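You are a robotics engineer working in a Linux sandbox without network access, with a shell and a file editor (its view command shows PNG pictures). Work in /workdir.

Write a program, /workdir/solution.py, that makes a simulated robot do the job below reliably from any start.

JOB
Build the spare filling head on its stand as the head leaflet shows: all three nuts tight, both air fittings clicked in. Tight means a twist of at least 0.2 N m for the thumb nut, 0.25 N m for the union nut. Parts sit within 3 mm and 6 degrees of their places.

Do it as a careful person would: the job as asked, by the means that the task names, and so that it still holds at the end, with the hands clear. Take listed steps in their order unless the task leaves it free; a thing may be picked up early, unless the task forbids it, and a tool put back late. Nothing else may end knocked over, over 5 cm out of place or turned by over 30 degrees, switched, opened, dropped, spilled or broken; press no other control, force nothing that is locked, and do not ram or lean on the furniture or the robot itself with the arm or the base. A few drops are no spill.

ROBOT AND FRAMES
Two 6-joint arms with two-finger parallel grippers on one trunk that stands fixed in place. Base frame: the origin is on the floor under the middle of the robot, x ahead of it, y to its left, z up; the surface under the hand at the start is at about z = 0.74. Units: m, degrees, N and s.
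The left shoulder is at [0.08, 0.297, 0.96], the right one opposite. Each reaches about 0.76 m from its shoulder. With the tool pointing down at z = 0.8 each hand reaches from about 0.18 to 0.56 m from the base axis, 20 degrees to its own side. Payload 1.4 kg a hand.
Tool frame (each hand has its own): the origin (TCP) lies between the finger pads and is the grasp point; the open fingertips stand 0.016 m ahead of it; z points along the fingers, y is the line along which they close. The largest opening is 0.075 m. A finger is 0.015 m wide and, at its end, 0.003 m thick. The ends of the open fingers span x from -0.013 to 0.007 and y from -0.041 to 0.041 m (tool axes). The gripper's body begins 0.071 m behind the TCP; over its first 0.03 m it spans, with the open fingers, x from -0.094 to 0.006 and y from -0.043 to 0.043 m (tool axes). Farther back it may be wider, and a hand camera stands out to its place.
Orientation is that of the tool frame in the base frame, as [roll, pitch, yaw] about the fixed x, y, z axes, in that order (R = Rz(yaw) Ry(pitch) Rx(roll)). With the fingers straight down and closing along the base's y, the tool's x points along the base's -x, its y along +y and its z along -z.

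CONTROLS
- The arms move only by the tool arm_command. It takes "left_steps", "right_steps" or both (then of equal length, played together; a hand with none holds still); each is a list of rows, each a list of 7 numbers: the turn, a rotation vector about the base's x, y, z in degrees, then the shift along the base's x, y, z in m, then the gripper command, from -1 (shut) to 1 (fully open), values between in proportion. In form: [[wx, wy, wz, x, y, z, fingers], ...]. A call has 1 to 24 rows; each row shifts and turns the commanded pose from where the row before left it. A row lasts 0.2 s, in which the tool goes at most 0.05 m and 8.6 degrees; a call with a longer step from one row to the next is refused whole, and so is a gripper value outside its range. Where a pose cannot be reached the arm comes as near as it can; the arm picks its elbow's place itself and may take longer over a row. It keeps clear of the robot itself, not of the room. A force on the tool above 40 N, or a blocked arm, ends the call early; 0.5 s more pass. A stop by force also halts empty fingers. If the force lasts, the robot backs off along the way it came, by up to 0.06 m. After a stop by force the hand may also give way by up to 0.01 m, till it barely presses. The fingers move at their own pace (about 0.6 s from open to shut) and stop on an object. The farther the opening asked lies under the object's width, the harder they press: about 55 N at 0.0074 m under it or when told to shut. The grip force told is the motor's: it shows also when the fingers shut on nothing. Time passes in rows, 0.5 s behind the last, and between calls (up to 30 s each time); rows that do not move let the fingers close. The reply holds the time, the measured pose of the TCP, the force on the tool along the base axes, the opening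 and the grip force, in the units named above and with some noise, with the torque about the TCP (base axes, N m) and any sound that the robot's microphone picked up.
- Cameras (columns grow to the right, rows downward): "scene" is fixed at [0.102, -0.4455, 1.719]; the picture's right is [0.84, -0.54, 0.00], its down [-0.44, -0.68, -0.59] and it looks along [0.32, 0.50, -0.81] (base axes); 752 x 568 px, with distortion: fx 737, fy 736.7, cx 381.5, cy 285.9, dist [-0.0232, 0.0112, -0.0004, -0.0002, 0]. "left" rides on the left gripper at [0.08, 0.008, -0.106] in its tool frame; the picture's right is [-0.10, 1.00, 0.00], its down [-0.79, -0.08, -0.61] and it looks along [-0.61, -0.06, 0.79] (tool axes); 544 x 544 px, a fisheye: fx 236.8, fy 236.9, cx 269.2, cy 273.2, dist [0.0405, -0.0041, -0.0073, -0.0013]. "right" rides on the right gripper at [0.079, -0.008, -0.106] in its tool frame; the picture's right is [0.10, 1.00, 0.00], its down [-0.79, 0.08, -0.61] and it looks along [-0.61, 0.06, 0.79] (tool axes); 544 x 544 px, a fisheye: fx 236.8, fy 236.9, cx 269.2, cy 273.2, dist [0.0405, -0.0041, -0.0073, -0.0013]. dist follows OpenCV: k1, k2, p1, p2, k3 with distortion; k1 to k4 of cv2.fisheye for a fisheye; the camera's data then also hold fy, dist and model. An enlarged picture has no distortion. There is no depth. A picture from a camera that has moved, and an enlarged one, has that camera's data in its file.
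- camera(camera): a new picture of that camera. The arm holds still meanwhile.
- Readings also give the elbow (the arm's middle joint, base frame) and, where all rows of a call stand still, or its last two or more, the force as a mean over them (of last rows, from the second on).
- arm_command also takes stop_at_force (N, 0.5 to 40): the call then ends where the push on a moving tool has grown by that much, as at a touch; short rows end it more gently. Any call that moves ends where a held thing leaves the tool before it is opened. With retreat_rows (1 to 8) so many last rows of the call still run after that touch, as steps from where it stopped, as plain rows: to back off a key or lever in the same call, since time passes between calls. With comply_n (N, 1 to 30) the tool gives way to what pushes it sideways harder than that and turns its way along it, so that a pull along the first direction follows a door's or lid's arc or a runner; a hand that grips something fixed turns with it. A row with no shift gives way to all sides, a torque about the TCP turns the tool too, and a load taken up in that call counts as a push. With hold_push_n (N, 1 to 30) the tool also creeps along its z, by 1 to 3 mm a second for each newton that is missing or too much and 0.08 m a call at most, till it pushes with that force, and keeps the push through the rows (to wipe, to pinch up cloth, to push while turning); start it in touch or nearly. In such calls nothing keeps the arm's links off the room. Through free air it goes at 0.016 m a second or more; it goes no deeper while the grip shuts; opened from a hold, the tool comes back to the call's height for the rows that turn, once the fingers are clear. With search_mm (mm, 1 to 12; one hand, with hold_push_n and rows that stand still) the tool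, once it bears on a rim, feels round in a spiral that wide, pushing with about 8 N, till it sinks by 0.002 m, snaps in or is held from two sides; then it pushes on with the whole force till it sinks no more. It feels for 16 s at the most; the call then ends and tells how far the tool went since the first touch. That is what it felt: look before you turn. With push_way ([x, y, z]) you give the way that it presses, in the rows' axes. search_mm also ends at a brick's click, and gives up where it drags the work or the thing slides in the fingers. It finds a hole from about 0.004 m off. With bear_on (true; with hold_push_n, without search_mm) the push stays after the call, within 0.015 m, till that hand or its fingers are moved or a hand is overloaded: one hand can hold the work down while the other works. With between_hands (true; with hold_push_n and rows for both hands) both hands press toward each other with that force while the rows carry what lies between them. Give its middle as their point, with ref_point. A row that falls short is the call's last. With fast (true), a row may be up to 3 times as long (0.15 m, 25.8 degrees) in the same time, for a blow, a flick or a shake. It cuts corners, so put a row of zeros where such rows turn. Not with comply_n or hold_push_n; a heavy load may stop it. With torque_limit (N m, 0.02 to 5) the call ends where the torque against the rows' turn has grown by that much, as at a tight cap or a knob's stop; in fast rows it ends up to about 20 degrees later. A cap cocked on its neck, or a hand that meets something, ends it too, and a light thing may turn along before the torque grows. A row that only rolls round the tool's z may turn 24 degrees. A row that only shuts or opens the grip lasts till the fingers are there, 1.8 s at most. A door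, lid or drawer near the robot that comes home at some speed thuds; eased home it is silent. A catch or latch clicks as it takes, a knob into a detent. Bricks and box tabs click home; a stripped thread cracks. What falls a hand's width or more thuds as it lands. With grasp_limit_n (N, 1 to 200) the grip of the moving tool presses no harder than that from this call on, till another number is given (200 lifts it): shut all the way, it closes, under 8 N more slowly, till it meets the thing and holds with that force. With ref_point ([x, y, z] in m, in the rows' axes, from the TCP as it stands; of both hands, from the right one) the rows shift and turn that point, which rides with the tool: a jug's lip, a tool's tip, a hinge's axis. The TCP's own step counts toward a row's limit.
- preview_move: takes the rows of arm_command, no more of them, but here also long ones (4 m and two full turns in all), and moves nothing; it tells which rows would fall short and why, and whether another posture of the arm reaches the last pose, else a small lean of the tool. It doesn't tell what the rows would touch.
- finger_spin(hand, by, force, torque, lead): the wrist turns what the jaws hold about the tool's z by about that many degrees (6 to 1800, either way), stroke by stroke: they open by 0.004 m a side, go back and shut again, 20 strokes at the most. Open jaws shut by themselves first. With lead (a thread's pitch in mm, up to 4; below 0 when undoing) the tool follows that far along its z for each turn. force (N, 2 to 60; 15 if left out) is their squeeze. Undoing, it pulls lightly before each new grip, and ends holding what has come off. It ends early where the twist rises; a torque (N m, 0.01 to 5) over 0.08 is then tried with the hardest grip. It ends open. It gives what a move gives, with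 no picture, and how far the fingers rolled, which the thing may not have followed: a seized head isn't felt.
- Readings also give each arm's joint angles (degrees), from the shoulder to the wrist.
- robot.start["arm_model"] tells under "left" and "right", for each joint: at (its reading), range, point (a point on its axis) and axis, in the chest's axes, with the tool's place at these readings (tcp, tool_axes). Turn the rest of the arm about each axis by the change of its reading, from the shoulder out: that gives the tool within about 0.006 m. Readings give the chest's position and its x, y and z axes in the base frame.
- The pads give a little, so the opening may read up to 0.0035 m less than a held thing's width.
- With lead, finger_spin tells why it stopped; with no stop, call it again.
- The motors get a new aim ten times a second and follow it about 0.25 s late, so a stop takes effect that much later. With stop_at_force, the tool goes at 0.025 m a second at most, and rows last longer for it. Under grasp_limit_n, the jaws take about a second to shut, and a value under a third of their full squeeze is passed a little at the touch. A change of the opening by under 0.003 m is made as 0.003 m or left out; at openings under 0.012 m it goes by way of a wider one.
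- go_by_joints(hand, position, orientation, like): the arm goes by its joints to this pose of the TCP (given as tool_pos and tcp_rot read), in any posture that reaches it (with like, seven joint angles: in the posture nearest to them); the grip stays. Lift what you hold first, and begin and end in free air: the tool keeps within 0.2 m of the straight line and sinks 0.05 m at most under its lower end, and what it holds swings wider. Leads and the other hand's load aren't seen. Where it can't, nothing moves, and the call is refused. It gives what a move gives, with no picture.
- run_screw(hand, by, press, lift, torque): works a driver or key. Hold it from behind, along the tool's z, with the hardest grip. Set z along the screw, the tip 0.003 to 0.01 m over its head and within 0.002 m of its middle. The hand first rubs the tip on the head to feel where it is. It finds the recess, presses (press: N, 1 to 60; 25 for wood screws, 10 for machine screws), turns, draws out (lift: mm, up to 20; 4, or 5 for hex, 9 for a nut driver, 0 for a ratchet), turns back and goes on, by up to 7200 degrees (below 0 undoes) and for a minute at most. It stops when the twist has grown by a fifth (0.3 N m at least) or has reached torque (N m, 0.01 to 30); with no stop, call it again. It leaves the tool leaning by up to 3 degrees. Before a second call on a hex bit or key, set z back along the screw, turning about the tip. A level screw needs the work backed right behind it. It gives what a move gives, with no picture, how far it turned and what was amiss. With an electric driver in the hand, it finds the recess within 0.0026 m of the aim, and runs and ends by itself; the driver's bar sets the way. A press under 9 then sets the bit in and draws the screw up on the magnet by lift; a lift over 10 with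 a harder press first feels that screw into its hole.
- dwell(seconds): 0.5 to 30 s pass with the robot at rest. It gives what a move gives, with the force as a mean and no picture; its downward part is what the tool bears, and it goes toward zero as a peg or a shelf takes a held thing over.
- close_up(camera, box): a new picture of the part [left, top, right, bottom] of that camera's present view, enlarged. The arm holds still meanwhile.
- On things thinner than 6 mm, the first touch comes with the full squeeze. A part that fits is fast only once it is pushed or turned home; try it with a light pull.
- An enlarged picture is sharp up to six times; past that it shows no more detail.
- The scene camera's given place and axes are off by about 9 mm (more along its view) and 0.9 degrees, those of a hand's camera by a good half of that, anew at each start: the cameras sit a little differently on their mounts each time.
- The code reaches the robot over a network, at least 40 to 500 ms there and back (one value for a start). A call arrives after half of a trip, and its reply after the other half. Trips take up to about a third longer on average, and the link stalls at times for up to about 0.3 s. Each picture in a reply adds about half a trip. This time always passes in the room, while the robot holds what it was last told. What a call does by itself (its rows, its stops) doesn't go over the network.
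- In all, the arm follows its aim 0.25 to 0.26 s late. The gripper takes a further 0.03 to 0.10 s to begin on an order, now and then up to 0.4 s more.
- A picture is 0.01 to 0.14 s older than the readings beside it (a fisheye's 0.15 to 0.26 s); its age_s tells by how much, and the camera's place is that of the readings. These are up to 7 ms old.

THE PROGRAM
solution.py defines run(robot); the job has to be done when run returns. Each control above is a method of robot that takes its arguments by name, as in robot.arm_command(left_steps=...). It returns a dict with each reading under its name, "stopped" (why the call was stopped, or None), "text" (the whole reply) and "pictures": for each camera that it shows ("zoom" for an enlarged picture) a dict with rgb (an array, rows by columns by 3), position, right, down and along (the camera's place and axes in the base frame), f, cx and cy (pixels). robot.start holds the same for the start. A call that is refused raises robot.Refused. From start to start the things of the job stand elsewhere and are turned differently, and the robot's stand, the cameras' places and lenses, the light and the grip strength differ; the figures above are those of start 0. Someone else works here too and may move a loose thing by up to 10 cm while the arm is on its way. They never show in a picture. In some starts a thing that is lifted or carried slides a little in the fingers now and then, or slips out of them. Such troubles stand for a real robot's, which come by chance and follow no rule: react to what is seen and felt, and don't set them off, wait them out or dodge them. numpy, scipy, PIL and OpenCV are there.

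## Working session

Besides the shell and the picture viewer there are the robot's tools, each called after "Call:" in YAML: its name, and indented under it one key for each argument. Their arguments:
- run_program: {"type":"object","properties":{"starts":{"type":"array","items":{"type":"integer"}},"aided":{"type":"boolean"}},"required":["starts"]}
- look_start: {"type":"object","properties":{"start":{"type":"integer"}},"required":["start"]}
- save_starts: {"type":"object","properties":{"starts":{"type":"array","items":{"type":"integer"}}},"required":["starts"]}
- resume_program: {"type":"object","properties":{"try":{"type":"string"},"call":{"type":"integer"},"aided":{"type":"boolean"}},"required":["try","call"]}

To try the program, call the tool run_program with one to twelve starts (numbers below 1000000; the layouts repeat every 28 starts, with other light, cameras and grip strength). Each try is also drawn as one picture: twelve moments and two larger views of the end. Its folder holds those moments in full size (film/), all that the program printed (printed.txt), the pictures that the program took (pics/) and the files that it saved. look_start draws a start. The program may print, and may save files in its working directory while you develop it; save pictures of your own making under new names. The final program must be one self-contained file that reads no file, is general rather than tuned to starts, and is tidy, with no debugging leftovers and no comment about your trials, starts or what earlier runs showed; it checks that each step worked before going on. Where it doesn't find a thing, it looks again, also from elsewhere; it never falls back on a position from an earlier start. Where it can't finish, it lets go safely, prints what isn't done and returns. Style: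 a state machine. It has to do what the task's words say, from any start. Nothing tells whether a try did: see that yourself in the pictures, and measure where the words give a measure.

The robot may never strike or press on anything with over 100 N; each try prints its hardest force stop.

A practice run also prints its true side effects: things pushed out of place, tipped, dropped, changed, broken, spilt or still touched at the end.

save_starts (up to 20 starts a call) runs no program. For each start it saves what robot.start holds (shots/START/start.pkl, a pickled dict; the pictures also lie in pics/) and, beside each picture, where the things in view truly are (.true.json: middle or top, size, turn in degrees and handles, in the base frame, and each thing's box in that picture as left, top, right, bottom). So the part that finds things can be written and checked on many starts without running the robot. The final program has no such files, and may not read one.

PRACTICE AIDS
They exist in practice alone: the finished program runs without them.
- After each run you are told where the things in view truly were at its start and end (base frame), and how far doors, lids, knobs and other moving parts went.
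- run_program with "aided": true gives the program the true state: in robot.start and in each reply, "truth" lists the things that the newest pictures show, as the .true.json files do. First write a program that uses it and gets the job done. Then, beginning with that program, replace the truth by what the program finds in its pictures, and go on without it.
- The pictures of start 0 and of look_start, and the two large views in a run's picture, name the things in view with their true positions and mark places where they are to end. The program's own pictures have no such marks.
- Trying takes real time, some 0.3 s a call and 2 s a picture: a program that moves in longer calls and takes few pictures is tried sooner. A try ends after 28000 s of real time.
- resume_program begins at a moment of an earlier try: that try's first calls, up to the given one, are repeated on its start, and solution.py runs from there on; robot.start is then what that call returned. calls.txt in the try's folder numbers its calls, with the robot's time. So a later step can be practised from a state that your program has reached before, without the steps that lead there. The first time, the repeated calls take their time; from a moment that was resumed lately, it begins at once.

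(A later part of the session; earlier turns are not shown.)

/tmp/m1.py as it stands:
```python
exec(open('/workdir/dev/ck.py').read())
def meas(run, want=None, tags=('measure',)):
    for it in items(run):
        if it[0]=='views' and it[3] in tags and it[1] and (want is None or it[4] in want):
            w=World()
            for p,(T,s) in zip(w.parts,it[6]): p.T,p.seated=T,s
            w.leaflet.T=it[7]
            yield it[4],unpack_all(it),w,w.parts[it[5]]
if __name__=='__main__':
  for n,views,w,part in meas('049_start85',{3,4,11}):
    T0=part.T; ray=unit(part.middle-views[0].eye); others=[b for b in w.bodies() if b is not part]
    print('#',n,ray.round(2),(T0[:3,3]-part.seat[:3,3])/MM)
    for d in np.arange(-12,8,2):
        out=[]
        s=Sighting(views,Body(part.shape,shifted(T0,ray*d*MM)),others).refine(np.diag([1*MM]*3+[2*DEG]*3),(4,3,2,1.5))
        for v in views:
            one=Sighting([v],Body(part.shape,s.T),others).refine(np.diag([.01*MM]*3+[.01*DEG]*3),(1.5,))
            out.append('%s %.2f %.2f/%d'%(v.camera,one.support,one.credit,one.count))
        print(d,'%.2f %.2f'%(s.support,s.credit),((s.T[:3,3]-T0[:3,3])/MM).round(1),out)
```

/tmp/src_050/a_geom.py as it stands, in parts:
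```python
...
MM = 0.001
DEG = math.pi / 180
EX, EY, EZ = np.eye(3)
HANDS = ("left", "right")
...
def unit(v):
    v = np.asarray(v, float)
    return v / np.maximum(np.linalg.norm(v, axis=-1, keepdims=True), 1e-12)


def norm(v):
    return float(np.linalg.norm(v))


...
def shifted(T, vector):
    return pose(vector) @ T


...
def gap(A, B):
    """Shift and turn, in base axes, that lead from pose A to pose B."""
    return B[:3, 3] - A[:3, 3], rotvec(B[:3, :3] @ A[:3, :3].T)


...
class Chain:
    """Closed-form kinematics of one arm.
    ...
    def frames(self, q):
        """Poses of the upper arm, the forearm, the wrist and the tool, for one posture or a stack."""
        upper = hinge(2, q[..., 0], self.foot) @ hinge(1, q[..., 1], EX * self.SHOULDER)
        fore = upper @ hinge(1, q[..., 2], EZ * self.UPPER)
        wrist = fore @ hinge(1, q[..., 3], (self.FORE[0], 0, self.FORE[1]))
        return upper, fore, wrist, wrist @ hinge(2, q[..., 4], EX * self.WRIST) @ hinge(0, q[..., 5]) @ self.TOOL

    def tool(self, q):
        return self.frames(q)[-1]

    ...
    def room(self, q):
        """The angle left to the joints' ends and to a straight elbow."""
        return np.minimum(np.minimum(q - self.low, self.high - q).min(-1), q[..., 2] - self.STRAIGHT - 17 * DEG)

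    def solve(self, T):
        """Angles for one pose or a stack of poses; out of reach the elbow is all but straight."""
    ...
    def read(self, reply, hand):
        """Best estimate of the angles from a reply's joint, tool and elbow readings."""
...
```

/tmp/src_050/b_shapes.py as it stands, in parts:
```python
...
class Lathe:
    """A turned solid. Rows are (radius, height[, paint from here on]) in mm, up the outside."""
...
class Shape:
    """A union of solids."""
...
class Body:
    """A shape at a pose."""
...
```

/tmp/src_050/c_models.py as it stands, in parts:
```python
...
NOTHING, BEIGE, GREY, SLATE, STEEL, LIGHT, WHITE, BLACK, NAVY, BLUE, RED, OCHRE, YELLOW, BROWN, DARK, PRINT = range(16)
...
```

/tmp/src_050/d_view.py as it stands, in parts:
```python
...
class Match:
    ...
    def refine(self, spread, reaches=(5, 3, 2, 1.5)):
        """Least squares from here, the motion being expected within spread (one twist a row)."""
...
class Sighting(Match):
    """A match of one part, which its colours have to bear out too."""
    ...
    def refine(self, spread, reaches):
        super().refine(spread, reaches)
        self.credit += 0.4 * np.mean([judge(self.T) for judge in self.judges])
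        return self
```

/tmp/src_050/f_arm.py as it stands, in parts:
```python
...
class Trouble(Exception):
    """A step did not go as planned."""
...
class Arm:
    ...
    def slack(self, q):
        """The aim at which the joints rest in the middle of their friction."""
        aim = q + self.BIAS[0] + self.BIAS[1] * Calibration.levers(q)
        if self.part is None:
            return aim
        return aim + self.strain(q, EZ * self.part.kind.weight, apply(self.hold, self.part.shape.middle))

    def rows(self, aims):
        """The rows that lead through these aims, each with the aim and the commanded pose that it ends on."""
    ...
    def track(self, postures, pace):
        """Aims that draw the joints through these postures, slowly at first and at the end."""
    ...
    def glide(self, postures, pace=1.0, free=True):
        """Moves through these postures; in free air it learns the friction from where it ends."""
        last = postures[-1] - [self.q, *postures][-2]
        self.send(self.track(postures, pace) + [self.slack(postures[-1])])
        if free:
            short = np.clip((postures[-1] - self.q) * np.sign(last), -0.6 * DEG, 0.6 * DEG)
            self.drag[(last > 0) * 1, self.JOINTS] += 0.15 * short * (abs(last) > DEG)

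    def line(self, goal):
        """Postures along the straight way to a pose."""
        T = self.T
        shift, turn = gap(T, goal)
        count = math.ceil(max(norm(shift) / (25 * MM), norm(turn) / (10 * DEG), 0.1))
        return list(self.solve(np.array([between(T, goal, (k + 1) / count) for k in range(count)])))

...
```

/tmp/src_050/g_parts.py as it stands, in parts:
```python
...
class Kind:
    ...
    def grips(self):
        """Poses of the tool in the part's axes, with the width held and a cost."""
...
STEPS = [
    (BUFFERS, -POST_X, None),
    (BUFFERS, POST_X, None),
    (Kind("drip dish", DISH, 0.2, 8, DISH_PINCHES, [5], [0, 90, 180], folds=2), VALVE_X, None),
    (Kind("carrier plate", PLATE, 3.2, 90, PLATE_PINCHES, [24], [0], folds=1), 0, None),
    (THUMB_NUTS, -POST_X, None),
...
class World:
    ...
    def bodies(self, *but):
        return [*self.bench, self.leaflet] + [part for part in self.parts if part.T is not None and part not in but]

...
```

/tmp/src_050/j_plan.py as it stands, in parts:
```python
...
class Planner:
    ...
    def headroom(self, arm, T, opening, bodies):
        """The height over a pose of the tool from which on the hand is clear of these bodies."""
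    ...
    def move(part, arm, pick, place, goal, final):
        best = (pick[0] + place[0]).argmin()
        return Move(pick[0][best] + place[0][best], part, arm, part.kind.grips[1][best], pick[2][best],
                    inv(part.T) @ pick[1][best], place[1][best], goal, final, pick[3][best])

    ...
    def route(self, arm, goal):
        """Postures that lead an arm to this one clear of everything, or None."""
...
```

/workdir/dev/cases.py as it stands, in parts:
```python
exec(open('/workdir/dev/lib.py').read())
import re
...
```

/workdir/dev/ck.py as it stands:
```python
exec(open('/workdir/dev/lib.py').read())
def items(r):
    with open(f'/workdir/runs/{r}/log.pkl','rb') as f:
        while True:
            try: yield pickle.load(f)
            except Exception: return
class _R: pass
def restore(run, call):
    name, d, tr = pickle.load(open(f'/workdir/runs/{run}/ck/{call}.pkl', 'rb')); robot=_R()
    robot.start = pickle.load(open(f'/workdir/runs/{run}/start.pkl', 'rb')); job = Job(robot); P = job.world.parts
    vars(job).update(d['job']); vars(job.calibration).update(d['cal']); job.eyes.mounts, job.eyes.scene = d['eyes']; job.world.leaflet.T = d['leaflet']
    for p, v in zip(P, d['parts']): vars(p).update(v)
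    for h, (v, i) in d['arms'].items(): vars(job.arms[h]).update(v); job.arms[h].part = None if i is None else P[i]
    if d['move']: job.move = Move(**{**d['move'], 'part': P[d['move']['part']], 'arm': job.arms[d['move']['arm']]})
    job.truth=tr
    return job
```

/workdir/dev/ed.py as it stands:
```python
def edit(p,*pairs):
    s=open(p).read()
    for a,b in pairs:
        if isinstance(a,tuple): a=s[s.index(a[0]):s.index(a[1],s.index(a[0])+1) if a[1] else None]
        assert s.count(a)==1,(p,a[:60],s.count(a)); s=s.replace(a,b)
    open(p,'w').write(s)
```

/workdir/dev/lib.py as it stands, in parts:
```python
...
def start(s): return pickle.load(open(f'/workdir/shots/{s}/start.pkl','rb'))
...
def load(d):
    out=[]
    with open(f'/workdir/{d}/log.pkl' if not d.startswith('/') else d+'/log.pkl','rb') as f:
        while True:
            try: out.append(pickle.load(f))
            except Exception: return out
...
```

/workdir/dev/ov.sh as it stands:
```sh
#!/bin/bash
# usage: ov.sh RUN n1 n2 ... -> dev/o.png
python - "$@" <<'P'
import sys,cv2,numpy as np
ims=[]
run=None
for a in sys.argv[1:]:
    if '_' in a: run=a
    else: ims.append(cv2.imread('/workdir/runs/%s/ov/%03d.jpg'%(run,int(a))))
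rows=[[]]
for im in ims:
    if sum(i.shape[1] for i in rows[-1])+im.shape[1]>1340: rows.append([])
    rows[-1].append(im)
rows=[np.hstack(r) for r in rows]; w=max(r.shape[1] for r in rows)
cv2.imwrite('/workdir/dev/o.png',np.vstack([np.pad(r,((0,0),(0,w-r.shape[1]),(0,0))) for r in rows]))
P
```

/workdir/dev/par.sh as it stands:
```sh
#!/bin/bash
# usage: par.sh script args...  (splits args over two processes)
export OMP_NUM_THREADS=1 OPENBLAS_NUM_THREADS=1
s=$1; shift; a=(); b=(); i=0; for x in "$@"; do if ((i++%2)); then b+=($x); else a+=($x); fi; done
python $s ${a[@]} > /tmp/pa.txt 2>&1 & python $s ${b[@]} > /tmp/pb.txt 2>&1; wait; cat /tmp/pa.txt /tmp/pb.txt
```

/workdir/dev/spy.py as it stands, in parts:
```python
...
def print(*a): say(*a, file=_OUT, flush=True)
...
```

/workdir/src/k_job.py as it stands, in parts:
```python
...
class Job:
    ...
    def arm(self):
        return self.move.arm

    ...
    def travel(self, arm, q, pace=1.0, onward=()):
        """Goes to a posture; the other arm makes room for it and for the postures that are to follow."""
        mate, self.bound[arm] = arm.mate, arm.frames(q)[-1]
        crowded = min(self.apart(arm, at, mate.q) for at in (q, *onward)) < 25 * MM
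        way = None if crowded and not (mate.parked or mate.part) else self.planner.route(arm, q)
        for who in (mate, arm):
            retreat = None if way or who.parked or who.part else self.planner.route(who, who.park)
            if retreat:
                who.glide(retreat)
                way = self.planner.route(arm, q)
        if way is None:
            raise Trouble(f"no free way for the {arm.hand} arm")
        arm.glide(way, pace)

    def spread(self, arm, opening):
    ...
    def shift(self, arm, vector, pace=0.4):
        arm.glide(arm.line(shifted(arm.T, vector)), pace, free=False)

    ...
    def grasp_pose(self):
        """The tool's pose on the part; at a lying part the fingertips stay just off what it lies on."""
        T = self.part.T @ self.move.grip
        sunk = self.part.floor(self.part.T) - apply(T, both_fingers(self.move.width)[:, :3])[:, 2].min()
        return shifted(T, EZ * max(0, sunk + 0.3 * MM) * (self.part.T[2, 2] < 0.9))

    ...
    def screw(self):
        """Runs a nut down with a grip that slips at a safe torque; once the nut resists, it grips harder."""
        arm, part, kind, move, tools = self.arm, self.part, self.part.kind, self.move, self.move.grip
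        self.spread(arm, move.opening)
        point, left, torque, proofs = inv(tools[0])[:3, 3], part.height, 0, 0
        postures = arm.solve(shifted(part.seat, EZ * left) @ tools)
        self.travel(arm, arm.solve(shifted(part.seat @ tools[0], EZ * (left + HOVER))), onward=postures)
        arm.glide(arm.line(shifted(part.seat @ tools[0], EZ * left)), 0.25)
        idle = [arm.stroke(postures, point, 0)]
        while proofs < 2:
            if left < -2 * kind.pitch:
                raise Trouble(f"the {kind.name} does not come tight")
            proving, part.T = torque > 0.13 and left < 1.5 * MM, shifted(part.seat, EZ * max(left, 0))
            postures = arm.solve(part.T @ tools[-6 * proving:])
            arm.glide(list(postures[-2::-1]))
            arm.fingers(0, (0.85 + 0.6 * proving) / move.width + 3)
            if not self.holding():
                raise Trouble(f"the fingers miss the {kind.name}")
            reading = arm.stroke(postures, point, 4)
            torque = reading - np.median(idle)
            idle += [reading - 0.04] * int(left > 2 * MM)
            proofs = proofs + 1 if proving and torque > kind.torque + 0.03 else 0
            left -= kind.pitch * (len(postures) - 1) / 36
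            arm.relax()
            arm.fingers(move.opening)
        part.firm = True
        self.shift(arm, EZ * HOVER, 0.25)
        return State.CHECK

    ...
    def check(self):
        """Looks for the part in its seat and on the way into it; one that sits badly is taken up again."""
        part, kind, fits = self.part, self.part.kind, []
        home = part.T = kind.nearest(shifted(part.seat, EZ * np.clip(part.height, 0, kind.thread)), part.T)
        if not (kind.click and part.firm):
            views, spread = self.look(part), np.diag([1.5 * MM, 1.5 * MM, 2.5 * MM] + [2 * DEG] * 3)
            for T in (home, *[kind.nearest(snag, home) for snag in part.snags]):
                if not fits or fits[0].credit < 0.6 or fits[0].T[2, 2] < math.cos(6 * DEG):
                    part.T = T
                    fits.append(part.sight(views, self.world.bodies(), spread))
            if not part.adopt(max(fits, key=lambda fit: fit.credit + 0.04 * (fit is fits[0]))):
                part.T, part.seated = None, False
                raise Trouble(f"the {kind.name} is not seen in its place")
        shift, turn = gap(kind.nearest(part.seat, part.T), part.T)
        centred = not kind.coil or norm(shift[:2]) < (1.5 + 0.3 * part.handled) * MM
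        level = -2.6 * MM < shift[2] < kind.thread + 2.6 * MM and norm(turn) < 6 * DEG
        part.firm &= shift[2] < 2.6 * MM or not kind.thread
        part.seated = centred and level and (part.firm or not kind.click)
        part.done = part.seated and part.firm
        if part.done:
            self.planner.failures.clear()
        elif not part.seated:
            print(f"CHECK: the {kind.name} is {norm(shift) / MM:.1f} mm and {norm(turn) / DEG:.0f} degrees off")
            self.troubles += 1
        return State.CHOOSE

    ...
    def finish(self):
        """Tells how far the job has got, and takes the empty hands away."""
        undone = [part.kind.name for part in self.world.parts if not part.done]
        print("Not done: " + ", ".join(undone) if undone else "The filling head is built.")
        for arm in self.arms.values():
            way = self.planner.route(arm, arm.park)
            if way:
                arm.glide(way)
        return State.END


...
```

```bash
cd /workdir; grep -h "checked.*union nut" runs/049_start84/dev.txt runs/050_start113/dev.txt runs/050_start91/dev.txt runs/048_start81/dev.txt runs/045_start73/dev.txt runs/046_start65/dev.txt | cut -c1-120; grep -n "UNION_NUT =" -A4 src/c_models.py; grep -n "^CYLINDER =" -A5 src/c_models.py; grep -n "^VALVE_BODY =" -A6 src/c_models.py; dev/ov.sh 050_start113 92 95
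```

```text
  checked #88 union nut sup 0.54 0.70/747 off [-0.7   0.43  4.79] [ 0.5  -0.06  0.  ] 
  checked #89 union nut sup 0.57 0.73/421 off [-2.49 -0.5   2.69] [-0.03 -0.26  0.  ] 
  checked #90 union nut sup 0.56 0.71/433 off [-2.59 -0.51  2.77] [ 0.01 -0.22  0.  ] 
  checked #91 union nut sup 0.57 0.70/424 off [-2.53 -0.47  2.7 ] [ 0.02 -0.25  0.  ] 
  checked #92 union nut sup 0.62 0.79/456 off [-2.07 -0.07  1.68] [-0.4 -0.4  0. ] 
  checked #91 union nut sup 0.50 0.66/616 off [0.32 0.13 5.71] [-0.09  0.13  0.  ] 
  checked #92 union nut sup 0.63 0.75/298 off [-0.25  1.13  2.68] [-0.02 -0.63  0.  ] 
  checked #93 union nut sup 0.60 0.74/305 off [-0.41  1.16  2.75] [ 0.05 -0.49  0.  ] 
  checked #94 union nut sup 0.46 0.61/962 off [0.98 0.78 1.09] [ 0.28 -0.39  0.  ] 
  checked #95 union nut sup 0.47 0.63/541 off [0.76 1.22 0.72] [ 0.49 -0.52 -0.  ] 
  checked #99 union nut sup 0.50 0.64/541 off [-0.58 -0.45  4.68] [-0.34  0.8   0.  ] 
  checked #100 union nut sup 0.51 0.66/527 off [-1.39  0.88  2.41] [-0.48 -0.66 -0.  ] 
  checked #87 union nut sup 0.48 0.64/817 off [-0.96 -0.52  4.61] [-0.49  0.78  0.  ] 
  checked #88 union nut sup 0.49 0.63/632 off [-0.99  0.25  2.3 ] [-0.84 -0.45 -0.  ] 
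  checked #97 union nut sup 0.47 0.63/660 off [ 0.02 -0.13  4.37] [ 0.16 -0.41  0.  ] 
  checked #98 union nut sup 0.57 0.68/366 off [-0.56 -0.4   2.34] [ 0.28 -0.62  0.  ] 
  checked #88 union nut sup 0.47 0.64/653 off [-0.01 -0.05  5.47] [ 0.19 -0.22 -0.  ] 
  checked #89 union nut sup 0.54 0.70/585 off [-0.01 -0.79  1.7 ] [-0.16 -0.23 -0.  ] 
68:UNION_NUT = Shape(Lathe([(25, 0, STEEL), (29.2, 0), (29.2, 30.7), (28.6, 33.8), (20.5, 33.8), (20.5, 30.5),
69-                         (25, 30.5)]))
70-PHOTO_EYE = Shape(Lathe([(0, 0, STEEL), (5, 0), (5.9, 1), (5.9, 20), (8.3, 20), (8.3, 23.7), (7.35, 23.7, YELLOW),
71-                         (7.35, 43.8), (5.5, 45.9), (0, 45.9)]))
72-CAP_GRIPPER = Shape(Slab(rectangle(42, 38), 58.8, 63.3, LIGHT), Slab(rectangle(31.8, 27.8), 22, 58.8, LIGHT),
66:CYLINDER = Shape(Lathe([(0, 10, LIGHT), (21, 10), (21, 0), (24.5, 0), (24.5, 14), (20, 14), (20, 22, NAVY),
67-                        (20, 34, LIGHT), (20, 48), (4.3, 48), (4.3, 38), (0, 38)]))
68-UNION_NUT = Shape(Lathe([(25, 0, STEEL), (29.2, 0), (29.2, 30.7), (28.6, 33.8), (20.5, 33.8), (20.5, 30.5),
69-                         (25, 30.5)]))
70-PHOTO_EYE = Shape(Lathe([(0, 0, STEEL), (5, 0), (5.9, 1), (5.9, 20), (8.3, 20), (8.3, 23.7), (7.35, 23.7, YELLOW),
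71-                         (7.35, 43.8), (5.5, 45.9), (0, 45.9)]))
55:VALVE_BODY = Shape(Lathe([(11.3, 0, STEEL), (23, 0), (24.4, 1.5), (24.4, 54.5), (28, 54.5), (28, 58.3), (24.4, 58.3),
56-                          (24.4, 78.8), (21, 78.8, DARK), (21, 4), (11.3, 4)]),
57-                   *[Slab(rectangle(14, 22.2, 0, (side * 31.4, 0)), 54.5, 62.5, STEEL, [], [(side * 32.2, 0, 3)])
58-                     for side in (-1, 1)])
59-LINER = Shape(Lathe([(6, 0, WHITE), (9, 0), (10.5, 2), (10.5, 16), (19, 16), (20.4, 18), (20.4, 103),
60-                     (15, 103, LIGHT), (15, 30), (6, 20, DARK)]))
61-STEM = Shape(Lathe([(0, 0, STEEL), (7.7, 0), (8.7, 1), (8.7, 26), (5, 26), (5, 56.2), (14.2, 56.2), (14.2, 59.6),
```

View /workdir/dev/o.png

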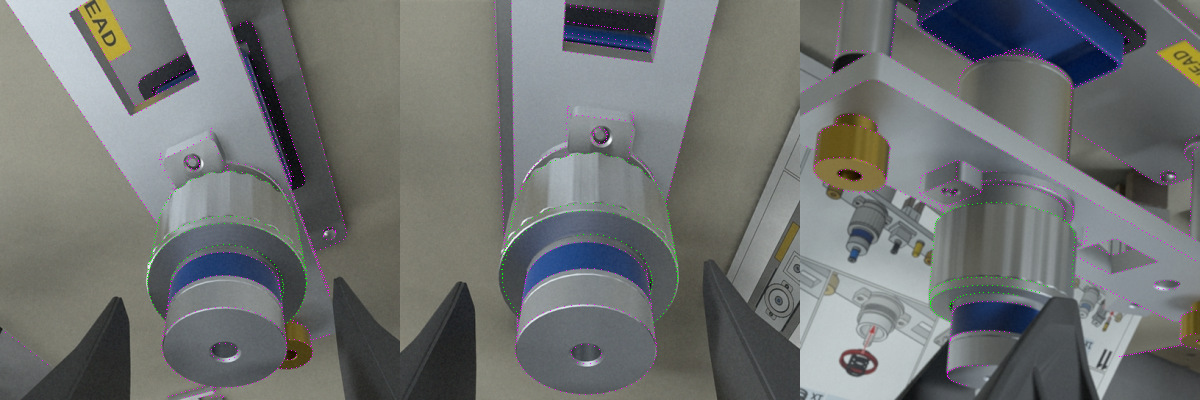

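```bash
cd /workdir; cat > /tmp/m6.py <<'E'
exec(open('/tmp/m1.py').read().split("if __name__")[0])
data=[]
for run in '049_start104 049_start86 049_start88 050_start93 050_start94 050_start96 050_start97 049_start90'.split():
  got=[]
  for n,views,w,part in meas(run,None,('check','measure')):
    if part.kind.name=='union nut' and len(views)>=2: got.append((views,part.T,[b for b in w.bodies() if b is not part]))
  data+=got[-3:]
print(len(data))
def shape(R,Rt,Ri,zc,H=33.8): return Shape(Lathe([(25, 0, STEEL), (R, 0), (R, zc), (Rt, H), (Ri, H), (Ri, 30.5),(25, 30.5)]))
def score(p):
    sh=shape(*p); s=[]
    for views,T,others in data:
      m=Sighting(views,Body(sh,T),others).refine(np.diag([1*MM]*3+[1*DEG]*3),(5,3,2,1.5)); s.append((m.support,m.credit))
    return np.mean(s,0)
P=[(29.2,28.6,20.5,30.7),(29.5,28.6,20.5,30.7),(29.5,29,20.5,30.7),(29.8,29,20.5,30.7),(29.5,29.4,20.5,30.7),(29.2,29,20.5,30.7),(29.5,29,21,30.7),(29.5,29,20.5,30.7,34.1),(29.5,29,20.5,31.5),(29.5,29,20.5,30)]
for p in P[int(sys.argv[1])::2]: print(p,score(p).round(3).tolist(),flush=True)
E
dev/par.sh /tmp/m6.py 0 1; python - <<'E'
import json
for t in json.load(open('/workdir/shots/0/pics/000_scene.true.json'))['things']:
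    if 'union' in t['name']: print(t)
E
```

```text
24
(29.2, 28.6, 20.5, 30.7) [0.504, 0.664]
(29.5, 29, 20.5, 30.7) [0.548, 0.711]
(29.5, 29.4, 20.5, 30.7) [0.542, 0.699]
(29.5, 29, 21, 30.7) [0.56, 0.723]
(29.5, 29, 20.5, 31.5) [0.509, 0.669]
24
(29.5, 28.6, 20.5, 30.7) [0.524, 0.684]
(29.8, 29, 20.5, 30.7) [0.582, 0.745]
(29.2, 29, 20.5, 30.7) [0.502, 0.659]
(29.5, 29, 20.5, 30.7, 34.1) [0.558, 0.72]
(29.5, 29, 20.5, 30) [0.547, 0.706]
{'name': 'union nut', 'centre': [0.621, -0.345, 0.757], 'size': [0.059, 0.059, 0.034], 'yaw': -31.0, 'tilt': 0, 'foot_top_z': [0.74, 0.774], 'box': [650, 453, 680, 462]}
```

```bash
cd /workdir; cat > /tmp/t8.py <<'E'
exec(open('/workdir/dev/ck.py').read())
job=restore('050_start91',190); arm,part,move=job.arm,job.part,job.move
print('q',arm.q/DEG,'tool',arm.T[:3,3]/MM,'part',part.middle/MM,'hover',move.hover/MM,move.tight,'open',move.opening/MM, 'room',arm.room(arm.q)/DEG, 'offs',job.calibration.offsets['left']/DEG)
T=shifted(job.grasp_pose(),EZ*1.5*MM); way=arm.line(T)
print(T[:3,3]/MM)
for q in way: print(q/DEG,arm.room(q)/DEG,arm.frames(q)[-1][:3,3]/MM,job.planner.slack(arm,q[None],move.opening,job.world.bodies(part),0.03,0)/MM)
aims=arm.track(way,0.25); print(len(aims),len(arm.rows(aims)))
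for a in aims: print((a/DEG).round(1),(arm.frames(a)[-1][:3,3]/MM).round(1))
j2=restore('050_start91',193); a=j2.arms['left']; print(a.q/DEG,a.T[:3,3]/MM,{k:v for k,v in a.reply.items() if k.startswith('left')})
print([ (p.kind.name,(p.middle/MM).round()) for p in job.world.parts if norm(p.middle-part.middle)<0.15], job.world.leaflet.T[:3,3]/MM)
E
python /tmp/t8.py; dev/ov.sh 050_start91 11; ls runs/050_start91/ck | sort -n | sed -n 10,30p | tr '\n' ' '
```

```text
q [-32.49  51.69 -30.88  45.42 -15.78   1.51] tool [ 94.48  17.83 120.68] part [61.48 87.12  8.36] hover 28.0 False open 44.0 room 28.36376591274486 offs [-0.36 -0.79  0.52 -1.41  0.14  0.38]
[58.22 82.42 25.28]
[-31.95  53.07 -29.21  41.37 -13.11   2.01] 30.027123345836277 [ 87.22  30.73 101.6 ] [2.75]
[-31.43  54.76 -28.01  37.43 -10.45   2.54] 31.22958539871238 [79.97 43.65 82.51] [13.16]
[-30.92  56.77 -27.28  33.6   -7.79   3.08] 31.95870989738014 [72.72 56.56 63.43] [16.62]
[-30.43  59.09 -27.05  29.9   -5.15   3.66] 32.191327972446466 [65.46 69.48 44.34] [17.12]
[-29.96  61.74 -27.35  26.37  -2.52   4.26] 31.892256769267902 [58.21 82.4  25.25] [7.03]
17 18
[-31.8  53.5 -29.5  43.4 -14.5   2.6] [85.3 22.7 98. ]
[-31.7  53.8 -29.2  42.7 -14.    2.7] [83.8 25.  94.4]
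[-31.5  54.3 -28.6  41.2 -13.    2.9] [80.9 29.5 87.3]
[-31.3  54.8 -28.   39.6 -12.    3. ] [77.9 33.9 80.3]
[-31.1  55.4 -27.5  38.2 -11.    3.2] [75.  38.5 73.2]
[-30.9  56.1 -27.1  36.7 -10.    3.4] [72.  42.9 66.1]
[-30.8  56.7 -26.7  35.2  -9.    3.6] [69.  47.4 59.1]
[-30.6  57.5 -26.4  33.8  -8.    3.8] [66.2 51.9 52. ]
[-30.4  58.2 -26.1  32.4  -7.1   4. ] [63.2 56.4 44.9]
[-30.2  59.  -26.   31.   -6.1   4.2] [60.3 60.8 37.8]
[-30.   59.9 -25.9  29.6  -5.1   4.5] [57.4 65.4 30.7]
[-29.8  60.8 -25.8  28.2  -4.1   4.7] [54.4 69.8 23.7]
[-29.7  61.7 -28.4  26.9  -3.1   4.9] [58.6 86.7 30.5]
[-29.5  62.7 -28.6  25.6  -2.1   5.1] [55.7 91.3 23.4]
[-29.4  63.3 -28.6  24.8  -1.5   5.3] [53.9 94.  19.2]
[-29.3  63.5 -28.6  24.5  -1.3   5.3] [53.3 94.9 17.8]
[-29.3  63.6 -28.7  24.5  -1.3   5.3] [53.1 95.1 17.5]
[-31.58  51.53 -30.21  44.99 -20.47   1.53] [ 97.2   13.79 122.77] {'left_tool_pos': [0.2861, 0.1762, 1.0042], 'left_tcp_rot': [179.8, 0.9, 179.2], 'left_wrist_force': [0.1, 0.6, 0.4], 'left_moment': [0.01, 0.02, -0.02], 'left_opening': 0.0751, 'left_grasp_force': 0.1, 'left_joint angles': [25.0, 5.0, 0.0, 93.7, 80.6, 90.5, 24.3], 'left_elbow': [0.0992, 0.282, 1.2231]}
[('buffer', array([115.,  -1.,  84.])), ('thumb nut', array([61., 87.,  8.])), ('black air fitting', array([-66.,  12.,  15.]))] [ 41.91 163.03   0.  ]
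140.pkl 144.pkl 148.pkl 180.pkl 183.pkl 186.pkl 190.pkl 193.pkl 196.pkl 252.pkl 256.pkl 263.pkl 265.pkl 267.pkl 270.pkl 276.pkl 294.pkl 296.pkl 298.pkl 301.pkl 305.pkl 
```

```bash
cd /workdir; cat > /tmp/t8.py <<'E'
exec(open('/workdir/dev/ck.py').read())
job=restore('050_start91',186); arm,part,move=job.arm,job.part,job.move
T=job.grasp_pose(); print('q',arm.q/DEG,arm.T[:3,3]/MM,T[:3,3]/MM, 'mate', arm.mate.q/DEG, arm.mate.T[:3,3]/MM)
h=job.planner.headroom(arm,T,move.opening,job.world.bodies(part)); arm.grip=move.opening
goal=arm.solve(shifted(T,EZ*h)); print(h,goal/DEG)
way=job.planner.route(arm,goal)
way=[arm.q]+way
for a,b in zip(way,way[1:]):
  for q in np.linspace(a,b,5)[1:]: print((q/DEG).round(1),(arm.frames(q)[-1][:3,3]/MM).round(),job.planner.slack(arm,q[None],move.opening,job.world.bodies(),0.03)/MM)
  print()
print([ (p.kind.name,(p.middle/MM).round()) for p in job.world.parts])
E
python /tmp/t8.py; sed -n 183,194p runs/050_start91/calls.txt; cat dev/spy.py | head -50; dev/ov.sh 050_start91 11
```

```text
q [-39.86  56.53 -42.06  57.12  -2.57   4.7 ] [112.74  -4.74 120.23] [62.03 79.72 25.36] mate [ 32.84 -15.72  53.68   1.78  -1.88   0.72] [ 193.75 -125.71  181.82]
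0.028 [-30.4   58.88 -28.5   30.28  -2.53   3.77]
[-39.9  56.6 -43.6  58.6  -2.6   4.7] [113.  -5. 126.] [14.14]
[-39.9  56.7 -45.2  60.1  -2.6   4.7] [113.  -4. 133.] [14.72]
[-39.9  56.8 -46.8  61.6  -2.6   4.7] [113.  -5. 139.] [16.87]
[-39.9  56.9 -48.4  63.1  -2.6   4.7] [113.  -5. 145.] [20.47]

[-39.9  55.8 -47.9  63.   -2.6   4.7] [113.  -5. 153.] [25.77]
[-39.9  54.6 -47.4  62.8  -2.6   4.7] [113.  -5. 160.] [30.]
[-39.9  53.5 -46.9  62.7  -2.6   4.7] [113.  -5. 168.] [30.]
[-39.9  52.4 -46.3  62.5  -2.6   4.7] [112.  -5. 175.] [30.]

[-37.5  53.1 -43.4  56.9  -2.6   4.5] [103.  18. 158.] [25.02]
[-35.1  53.9 -40.4  51.2  -2.6   4.2] [ 91.  40. 141.] [21.9]
[-32.8  54.6 -37.5  45.5  -2.5   4. ] [ 77.  60. 125.] [30.]
[-30.4  55.3 -34.5  39.9  -2.5   3.8] [ 62.  80. 108.] [30.]

[-30.4  55.7 -33.6  38.5  -2.5   3.8] [ 62.  80. 101.] [30.]
[-30.4  56.1 -32.6  37.1  -2.5   3.8] [62. 80. 93.] [30.]
[-30.4  56.6 -31.7  35.8  -2.5   3.8] [62. 80. 86.] [30.]
[-30.4  57.  -30.7  34.4  -2.5   3.8] [62. 80. 78.] [30.]

[-30.4  57.4 -30.2  33.4  -2.5   3.8] [62. 80. 72.] [29.5]
[-30.4  57.9 -29.6  32.3  -2.5   3.8] [62. 80. 66.] [28.52]
[-30.4  58.4 -29.1  31.3  -2.5   3.8] [62. 80. 60.] [22.65]
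[-30.4  58.9 -28.5  30.3  -2.5   3.8] [62. 80. 53.] [17.04]

[('buffer', array([-115.,    0.,   84.])), ('buffer', array([115.,  -1.,  84.])), ('drip dish', array([292.,  11.,   9.])), ('carrier plate', array([ -18., -198.,    8.])), ('thumb nut', array([65., 84., 10.])), ('thumb nut', array([-10., -63.,  10.])), ('valve body', array([332., 129.,  39.])), ('nozzle liner', array([-356.,   -9.,   51.])), ('valve stem', array([-356., -175.,   49.])), ('valve gasket', array([ 289., -160.,   10.])), ('valve spring', array([ 68., -70.,  13.])), ('air cylinder', array([466.,  50.,  24.])), ('union nut', array([ 199., -178.,   17.])), ('photo eye', array([-109.,  -62.,   23.])), ('cap gripper', array([-139.,   95.,   40.])), ('black air fitting', array([-66.,  12.,  15.])), ('blue air fitting', array([-235.,  -44.,   15.]))]
183 265.7 s arm_command
184 265.9 s close_up
185 266.2 s close_up
186 266.5 s close_up
187 272.1 s arm_command
188 272.3 s camera
189 272.6 s camera
190 273.2 s close_up
191 277.4 s arm_command
192 278.3 s go_by_joints
193 279.2 s go_by_joints
194 284.4 s arm_command


# ---- dev instrumentation ----
import pickle, time, os, traceback
np.set_printoptions(precision=2, suppress=True, linewidth=220)
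cv2.setNumThreads(1)
LOG = open('log.pkl', 'wb')
def dump(*item):
    pickle.dump(item, LOG); LOG.flush()
_OUT = open('dev.txt', 'w'); say = print
def print(*a): say(*a, file=_OUT, flush=True)
def slim(reply): return {k: v for k, v in reply.items() if k not in ('truth', 'pictures')}
def spy(cls, name):
    def deco(f):
        orig = getattr(cls, name)
        setattr(cls, name, lambda self, *a, **k: f(orig, self, *a, **k))
    return deco
@spy(Arm, 'send')
def _(orig, self, aims, **k):
    import sys
    q0, aim0 = self.q, self.aim
    try: return orig(self, aims, **k)
    finally: dump('send', sys._getframe(2).f_code.co_name, self.hand, q0, aim0, np.array(aims), self.q, slim(self.reply), self.part and self.part.kind.name, k)
@spy(Arm, 'glide')
def _(orig, self, postures, *a, **k):
    q0 = self.q; d = self.drag.copy()
    orig(self, postures, *a, **k); dump('glide', self.hand, q0, np.array(postures), self.q, d, a, k, self.part and self.part.kind.name)
@spy(Arm, 'nudge')
def _(orig, self, step):
    q0 = self.q; d = self.kick.copy()
    orig(self, step); dump('nudge', self.hand, q0, step, self.q, d, self.part and self.part.kind.name)
@spy(Arm, 'settle')
def _(orig, self, goal, point, *a, **k):
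    t0 = self.reply['t']; e0 = apply(goal, point) - apply(self.T, point)
    ok = orig(self, goal, point, *a, **k)
    print('   settle', self.hand, ok, e0 / MM, '->', (apply(goal, point) - apply(self.T, point)) / MM, gap(self.T, goal)[1] / DEG, '%.1fs' % (self.reply['t'] - t0)); return ok
def pack(v): return dict(png=cv2.imencode('.png', v.rgb)[1], lens=vars(v.lens), told=v.told, T=v.T, camera=v.camera)
```

View /workdir/dev/o.png

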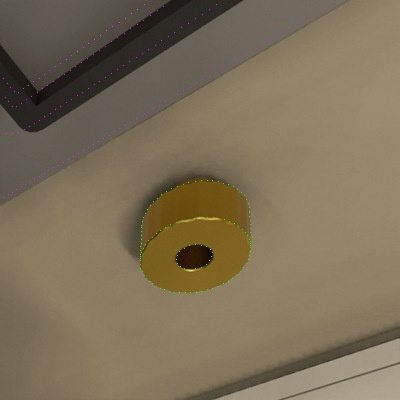

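```bash
cd /workdir; grep -n "^def unit" -A3 src/a_geom.py; cat > /tmp/t9.py <<'E'
exec(open('/workdir/dev/ck.py').read())
for run in sys.argv[1:]:
    st=pickle.load(open(f'/workdir/runs/{run}/start.pkl','rb')); ch={h:Chain(st,h) for h in HANDS}; errs=[]; corners=[]; k=0
    for it in items(run):
        if it[0]=='send': t=it[7]['t']
        if it[0]=='glide':
            _,h,q0,P,q,d,a,kw,name=it
            if kw.get('free',True) and (not a or a[0]>=0.5) and not kw.get('pace'):
                e=norm(ch[h].tool(q)[:3,3]-ch[h].tool(P[-1])[:3,3])/MM; errs.append((round(e,1),h[0],name,round(t)))
                pts=np.array([ch[h].tool(x)[:3,3] for x in (q0,*P)]); w=unit(np.diff(pts,axis=0))
                if len(P)<8: corners.append(((w[:-1]*w[1:]).sum(1)<0.5).sum())
    e=np.array([x[0] for x in errs]); print(run,len(e),np.percentile(e,[50,90,99]).round(1),sorted(errs,key=lambda x:-x[0])[:3],'corners',sum(corners),flush=True)
E
dev/par.sh /tmp/t9.py $(cd runs; ls -d 050_start* 049_start* 048_start*)
```

```text
35:def unit(v):
36-    v = np.asarray(v, float)
37-    return v / np.maximum(np.linalg.norm(v, axis=-1, keepdims=True), 1e-12)
38-
048_start76 491 [1.8 3.4 9.1] [(14.6, 'l', 'cap gripper', 1928), (12.6, 'l', None, 4577), (11.2, 'l', None, 2354)] corners 82
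048_start78 162 [ 2.3  5.9 10.9] [(11.6, 'r', None, 2522), (11.1, 'r', 'union nut', 1843), (10.7, 'l', 'valve spring', 1692)] corners 70
048_start80 158 [ 1.6  4.4 11.5] [(16.0, 'r', 'valve gasket', 1735), (12.5, 'r', 'valve spring', 1794), (10.8, 'l', 'buffer', 203)] corners 68
048_start82 363 [ 1.9  5.  14.8] [(18.1, 'l', None, 2552), (15.9, 'l', None, 4009), (15.8, 'l', None, 2915)] corners 70
049_start104 184 [ 2.   4.4 14.7] [(18.2, 'r', 'valve gasket', 1711), (14.7, 'l', None, 336), (14.7, 'r', 'air cylinder', 2115)] corners 87
049_start84 200 [ 1.9  5.9 12.9] [(17.3, 'l', 'carrier plate', 393), (13.2, 'l', 'cap gripper', 2348), (12.9, 'l', 'nozzle liner', 1307)] corners 79
049_start86 145 [ 2.3  5.9 14.4] [(20.5, 'l', 'carrier plate', 574), (15.5, 'r', 'thumb nut', 983), (12.9, 'r', 'valve gasket', 1548)] corners 67
049_start89 159 [ 2.3  5.2 13.2] [(14.9, 'r', 'valve body', 1239), (13.5, 'r', 'valve spring', 1528), (13.0, 'r', None, 298)] corners 88
050_start113 171 [ 2.5  6.2 11.9] [(15.4, 'r', 'thumb nut', 911), (12.6, 'l', 'thumb nut', 293), (11.6, 'l', 'cap gripper', 2467)] corners 84
050_start91 144 [ 2.1  7.  10.2] [(96.9, 'l', None, 272), (10.7, 'r', 'valve body', 1301), (9.5, 'l', None, 796)] corners 72
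050_start94 146 [ 2.1  6.4 13.7] [(17.6, 'r', 'valve gasket', 1334), (16.2, 'r', 'thumb nut', 795), (10.6, 'r', 'air cylinder', 1454)] corners 77
050_start96 149 [ 2.2  5.2 14.1] [(15.3, 'l', 'valve body', 1273), (14.8, 'l', None, 1568), (13.3, 'r', 'thumb nut', 924)] corners 73
048_start77 196 [ 1.8  5.  15.9] [(18.4, 'l', None, 2154), (17.0, 'r', 'air cylinder', 1854), (15.8, 'l', 'nozzle liner', 314)] corners 81
048_start79 149 [ 2.4  5.4 13.7] [(18.5, 'r', 'air cylinder', 1709), (16.9, 'l', 'carrier plate', 583), (10.3, 'l', None, 508)] corners 77
048_start81 156 [ 2.4  5.2 10. ] [(14.3, 'l', 'union nut', 1699), (11.1, 'l', None, 1271), (9.1, 'l', 'buffer', 306)] corners 72
048_start83 161 [1.6 5.9 9.7] [(19.7, 'r', 'air cylinder', 1755), (11.6, 'r', 'union nut', 1819), (8.4, 'l', 'carrier plate', 488)] corners 78
049_start110 153 [ 1.4  6.7 11.6] [(15.7, 'l', 'valve spring', 1551), (15.3, 'r', 'air cylinder', 1655), (8.1, 'l', None, 818)] corners 75
049_start85 290 [ 1.3  2.9 13.2] [(14.0, 'l', None, 2280), (13.6, 'l', None, 310), (13.6, 'l', None, 2122)] corners 27
049_start88 135 [ 2.2  5.  10.7] [(12.4, 'l', 'valve spring', 1431), (11.2, 'l', 'thumb nut', 521), (9.6, 'l', 'photo eye', 1780)] corners 75
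049_start90 145 [ 1.8  4.7 10.8] [(13.4, 'r', 'carrier plate', 386), (10.9, 'l', 'buffer', 173), (10.7, 'l', None, 95)] corners 63
050_start115 156 [2.5 6.2 9.9] [(14.5, 'r', 'thumb nut', 937), (11.1, 'r', 'union nut', 1890), (9.0, 'l', 'thumb nut', 596)] corners 75
050_start93 155 [ 2.3  5.5 15.4] [(16.5, 'r', 'photo eye', 2162), (16.1, 'r', None, 271), (14.8, 'l', 'carrier plate', 506)] corners 70
050_start95 139 [ 2.7  6.8 13. ] [(18.7, 'l', 'union nut', 2022), (13.1, 'l', None, 1842), (12.8, 'l', None, 2233)] corners 78
050_start97 163 [ 2.1  4.7 13. ] [(16.2, 'l', 'carrier plate', 579), (13.7, 'l', 'valve body', 1595), (12.6, 'l', 'nozzle liner', 1683)] corners 75
```

```bash
cd /workdir; python - <<'E'
import re
s=open('/tmp/m6.py').read()
s=re.sub(r"P=\[.*\]\n","P=[(29.8,29,21,30.7,34),(30,29,21,30.7,34),(29.8,29.3,21,30.7,34),(29.8,28.7,21,30.7,34),(29.8,29,21.4,30.7,34),(29.8,29,21,30.3,34),(29.8,29,21,31,34),(29.8,29,21,30.7,34.3),(30.2,29,21,30.7,34),(29.7,29,21,30.5,34)]\n",s)
open('/tmp/m6.py','w').write(s)
E
dev/par.sh /tmp/m6.py 0 1; grep -n "UNION_NUT" src/*.py
```

```text
24
(29.8, 29, 21, 30.7, 34) [0.614, 0.774]
(29.8, 29.3, 21, 30.7, 34) [0.614, 0.777]
(29.8, 29, 21.4, 30.7, 34) [0.573, 0.732]
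(29.8, 29, 21, 31, 34) [0.597, 0.761]
(30.2, 29, 21, 30.7, 34) [0.53, 0.69]
24
(30, 29, 21, 30.7, 34) [0.58, 0.74]
(29.8, 28.7, 21, 30.7, 34) [0.562, 0.726]
(29.8, 29, 21, 30.3, 34) [0.611, 0.769]
(29.8, 29, 21, 30.7, 34.3) [0.587, 0.75]
(29.7, 29, 21, 30.5, 34) [0.624, 0.784]
src/c_models.py:68:UNION_NUT = Shape(Lathe([(25, 0, STEEL), (29.2, 0), (29.2, 30.7), (28.6, 33.8), (20.5, 33.8), (20.5, 30.5),
src/g_parts.py:107:    (Kind("union nut", UNION_NUT, 2.0, 113.6, around(18, 58.5), [33.4], [0, 90, 180],
```

```bash
cd /workdir; python - <<'E'
exec(open('/workdir/dev/lib.py').read())
print(len(STEPS[12][0].grips[0]))
exec(open('/workdir/dev/ed.py').read())
edit('src/c_models.py',("""[(25, 0, STEEL), (29.2, 0), (29.2, 30.7), (28.6, 33.8), (20.5, 33.8), (20.5, 30.5),
                         (25, 30.5)]))""","""[(25, 0, STEEL), (29.7, 0), (29.7, 30.5), (29.1, 34), (21, 34), (21, 30.5), (25, 30.5)]))"""))
edit('src/f_arm.py',("""    def line(self, goal):
""","""    def follow(self, postures, pace=1.0):
        \"\"\"Glides along a route, with a halt at each sharp corner, since the soft arm would cut it.\"\"\"
        ways = unit(np.diff(self.frames(np.array([self.q, *postures]))[-1][:, :3, 3], axis=0))
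        for leg in np.split(postures, 1 + np.flatnonzero((ways[:-1] * ways[1:]).sum(1) < 0.5)):
            self.glide(leg, pace)
            if norm(gap(self.T, self.frames(leg[-1])[-1])[0]) > 35 * MM:
                raise Trouble(f"the {self.hand} arm is held up")

    def line(self, goal):
"""))
edit('src/k_job.py',("who.glide(retreat)","who.follow(retreat)"),("        arm.glide(way, pace)\n","        arm.follow(way, pace)\n"),
("""            if way:
                arm.glide(way)
""","""            if way:
                arm.follow(way)
"""),
("""        part.firm = True
        self.shift""","""        part.firm, part.handled = True, part.handled + 1
        self.shift"""),
("part.firm &= shift[2] < 2.6 * MM or not kind.thread","part.firm &= shift[2] < (2 + 0.3 * part.handled) * MM or not kind.thread"))
E
python - <<'E'
exec(open('/workdir/dev/lib.py').read())
print(len(STEPS[12][0].grips[0]))
E
sed -n 1,80p src/c_models.py
```

```text
32
32


# --------------------------------------------------------------------------
# The bench and the parts (mm). World axes: the origin is on the table under
# the middle of the stand, x runs along it to the valve's end, z is up.
# --------------------------------------------------------------------------

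NOTHING, BEIGE, GREY, SLATE, STEEL, LIGHT, WHITE, BLACK, NAVY, BLUE, RED, OCHRE, YELLOW, BROWN, DARK, PRINT = range(16)
POST_X, VALVE_X, WINDOW_X, EYE_X = 115, 35, -36, -80


def rod(radius, bottom, top, paint, at=(0, 0)):
    return Lathe([(0, bottom, paint), (radius, bottom), (radius, top), (0, top)], at)


def ring(inner, outer, height, paint):
    return Lathe([(inner, 0, paint), (outer, 0), (outer, height), (inner, height)])


def box(xs, ys, zs):
    return list(itertools.product(xs, ys, zs))


def fitting(spigot, collar, paint):
    return Shape(Lathe([(0, 0, STEEL), (spigot - 1, 0), (spigot, 1), (spigot, 9), (collar, 9), (collar, 13.5),
                        (collar - 0.7, 13.5, paint), (collar - 0.7, 28.5, STEEL), (collar - 0.6, 31),
                        (2, 31, DARK), (2, 20), (0, 20)]))


TABLE = Shape(Slab(np.array([[1300, 430], [-428, 430], [-428, -269.5], [1300, -269.5]]), 0, 0, BEIGE))
STAND = Shape(Slab(rectangle(279.5, 100, 8), 0, 8, GREY),
              Slab(rectangle(93.5, 68, 4, (VALVE_X, 0)), 8, 13, BLACK, [rectangle(81.7, 56, 0, (VALVE_X, 0))]),
              Slab(rectangle(70, 16, 0, (-59.6, -35.6)), 8.2, 8.2, YELLOW),
              *[rod(4.5, 8, 10.5, STEEL, (x, y)) for x in (-128, 128) for y in (-38, 38)])
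POST = Shape(Lathe([(0, 8, STEEL), (14.2, 8), (14.2, 12), (9.9, 12), (9.9, 78), (3.95, 78), (3.95, 113),
                    (2.8, 114.2), (0, 114.2)]))
HOLDER = Shape(Slab(rectangle(130, 240, 6), 0, 22, SLATE, [rectangle(33, 29, 0, (30, 0))],
                    [(-35, 85, 11.2), (35, 85, 9), (-35, -85, 6.3), (35, -85, 4.3), (-40, 0, 3.3)]))
REST = Shape(*[Slab(rectangle(7, 60, 0, (x, 0)), 0, 8, LIGHT) for x in (-12, 12)], Slab(rectangle(17, 10), 0, 4, LIGHT))
LEAFLET_EDGES = Shape(Wire([(-210.5, 0, 2), (210.5, 0, 2), (210.5, 151, 263), (-210.5, 151, 263), (-210.5, 0, 2)]))
LEAFLET = Shape(Hull(box((-211, 211), (0, 6), (0,)) + box((-211, 211), (152, 156), (263,)), PRINT),
                Hull(box((-211, 211), (2, 200), (0, 2)), NOTHING))
SURROUNDINGS = Shape(Hull(box((-428, 1300), (-269.5, 430), (-300, -0.2)), NOTHING),
                     Hull(box((-1400, -470), (-38, 450), (-700, 1300)), NOTHING),
                     Hull(box((560, 1000), (-200, 420), (0, 120)), NOTHING),
                     Hull(box((-1400, 1400), (428, 500), (-700, 1300)), NOTHING))

BUFFER, SQUASHED_BUFFER = Shape(ring(4.5, 11, 12, BLACK)), Shape(ring(4.4, 10.4, 12, BLACK))
DISH = Shape(Slab(rectangle(80, 54, 5), 0, 18, NAVY, [rectangle(76.4, 50.4, 3.2)]),
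             Hull(box((-38.2, 38.2), (-25.2, 25.2), (0, 2)), NAVY))
PLATE = Shape(Slab(rectangle(260, 60, 5), 0, 10, LIGHT, [rectangle(33, 29, 0, (WINDOW_X, 0))],
                   [(POST_X, 0, 4.5), (-POST_X, 0, 4.5), (EYE_X, 0, 6.3), (VALVE_X, 0, 24.9)]),
              *[rod(2.3, 10, 16.7, STEEL, (VALVE_X + x, 0)) for x in (-32, 32)])
THUMB_NUT = Shape(Lathe([(4.2, 0, OCHRE), (7.5, 0), (7.5, 7.4), (12.9, 7.4), (12.9, 19.9), (4.2, 19.9, DARK)]))
VALVE_BODY = Shape(Lathe([(11.3, 0, STEEL), (23, 0), (24.4, 1.5), (24.4, 54.5), (28, 54.5), (28, 58.3), (24.4, 58.3),
                          (24.4, 78.8), (21, 78.8, DARK), (21, 4), (11.3, 4)]),
                   *[Slab(rectangle(14, 22.2, 0, (side * 31.4, 0)), 54.5, 62.5, STEEL, [], [(side * 32.2, 0, 3)])
                     for side in (-1, 1)])
LINER = Shape(Lathe([(6, 0, WHITE), (9, 0), (10.5, 2), (10.5, 16), (19, 16), (20.4, 18), (20.4, 103),
                     (15, 103, LIGHT), (15, 30), (6, 20, DARK)]))
STEM = Shape(Lathe([(0, 0, STEEL), (7.7, 0), (8.7, 1), (8.7, 26), (5, 26), (5, 56.2), (14.2, 56.2), (14.2, 59.6),
                    (5, 59.6), (5, 96.8), (3.8, 98), (0, 98)]))
GASKET = Shape(ring(21, 24.4, 5, RED))
SPRING = Shape(Lathe([(10.4, 0, STEEL), *[(12.4, 5.1 * coil) for coil in range(6)], (10.4, 25.5)]))
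SPRING_WIRE = Shape(Coil(11.5, 1.9, [(0, 1.1), (0.76, 2), (4.91, 23.5), (5.67, 24.4)], STEEL))
CYLINDER = Shape(Lathe([(0, 10, LIGHT), (21, 10), (21, 0), (24.5, 0), (24.5, 14), (20, 14), (20, 22, NAVY),
                        (20, 34, LIGHT), (20, 48), (4.3, 48), (4.3, 38), (0, 38)]))
UNION_NUT = Shape(Lathe([(25, 0, STEEL), (29.7, 0), (29.7, 30.5), (29.1, 34), (21, 34), (21, 30.5), (25, 30.5)]))
PHOTO_EYE = Shape(Lathe([(0, 0, STEEL), (5, 0), (5.9, 1), (5.9, 20), (8.3, 20), (8.3, 23.7), (7.35, 23.7, YELLOW),
                         (7.35, 43.8), (5.5, 45.9), (0, 45.9)]))
CAP_GRIPPER = Shape(Slab(rectangle(42, 38), 58.8, 63.3, LIGHT), Slab(rectangle(31.8, 27.8), 22, 58.8, LIGHT),
                    Slab(rectangle(31.8, 27.8), 63.3, 80, LIGHT, [], [(0, 0, 3.3)]),
                    *[Slab(rectangle(10.7, 22, 0, (x, 0)), 0, 22, BROWN) for x in (-9.7, 9.7)])
BLACK_FITTING = fitting(2.9, 7, BLACK)
BLUE_FITTING = fitting(3.9, 8, BLUE)
SHELVES = (TABLE, STAND, HOLDER, REST, PLATE, DISH)
```

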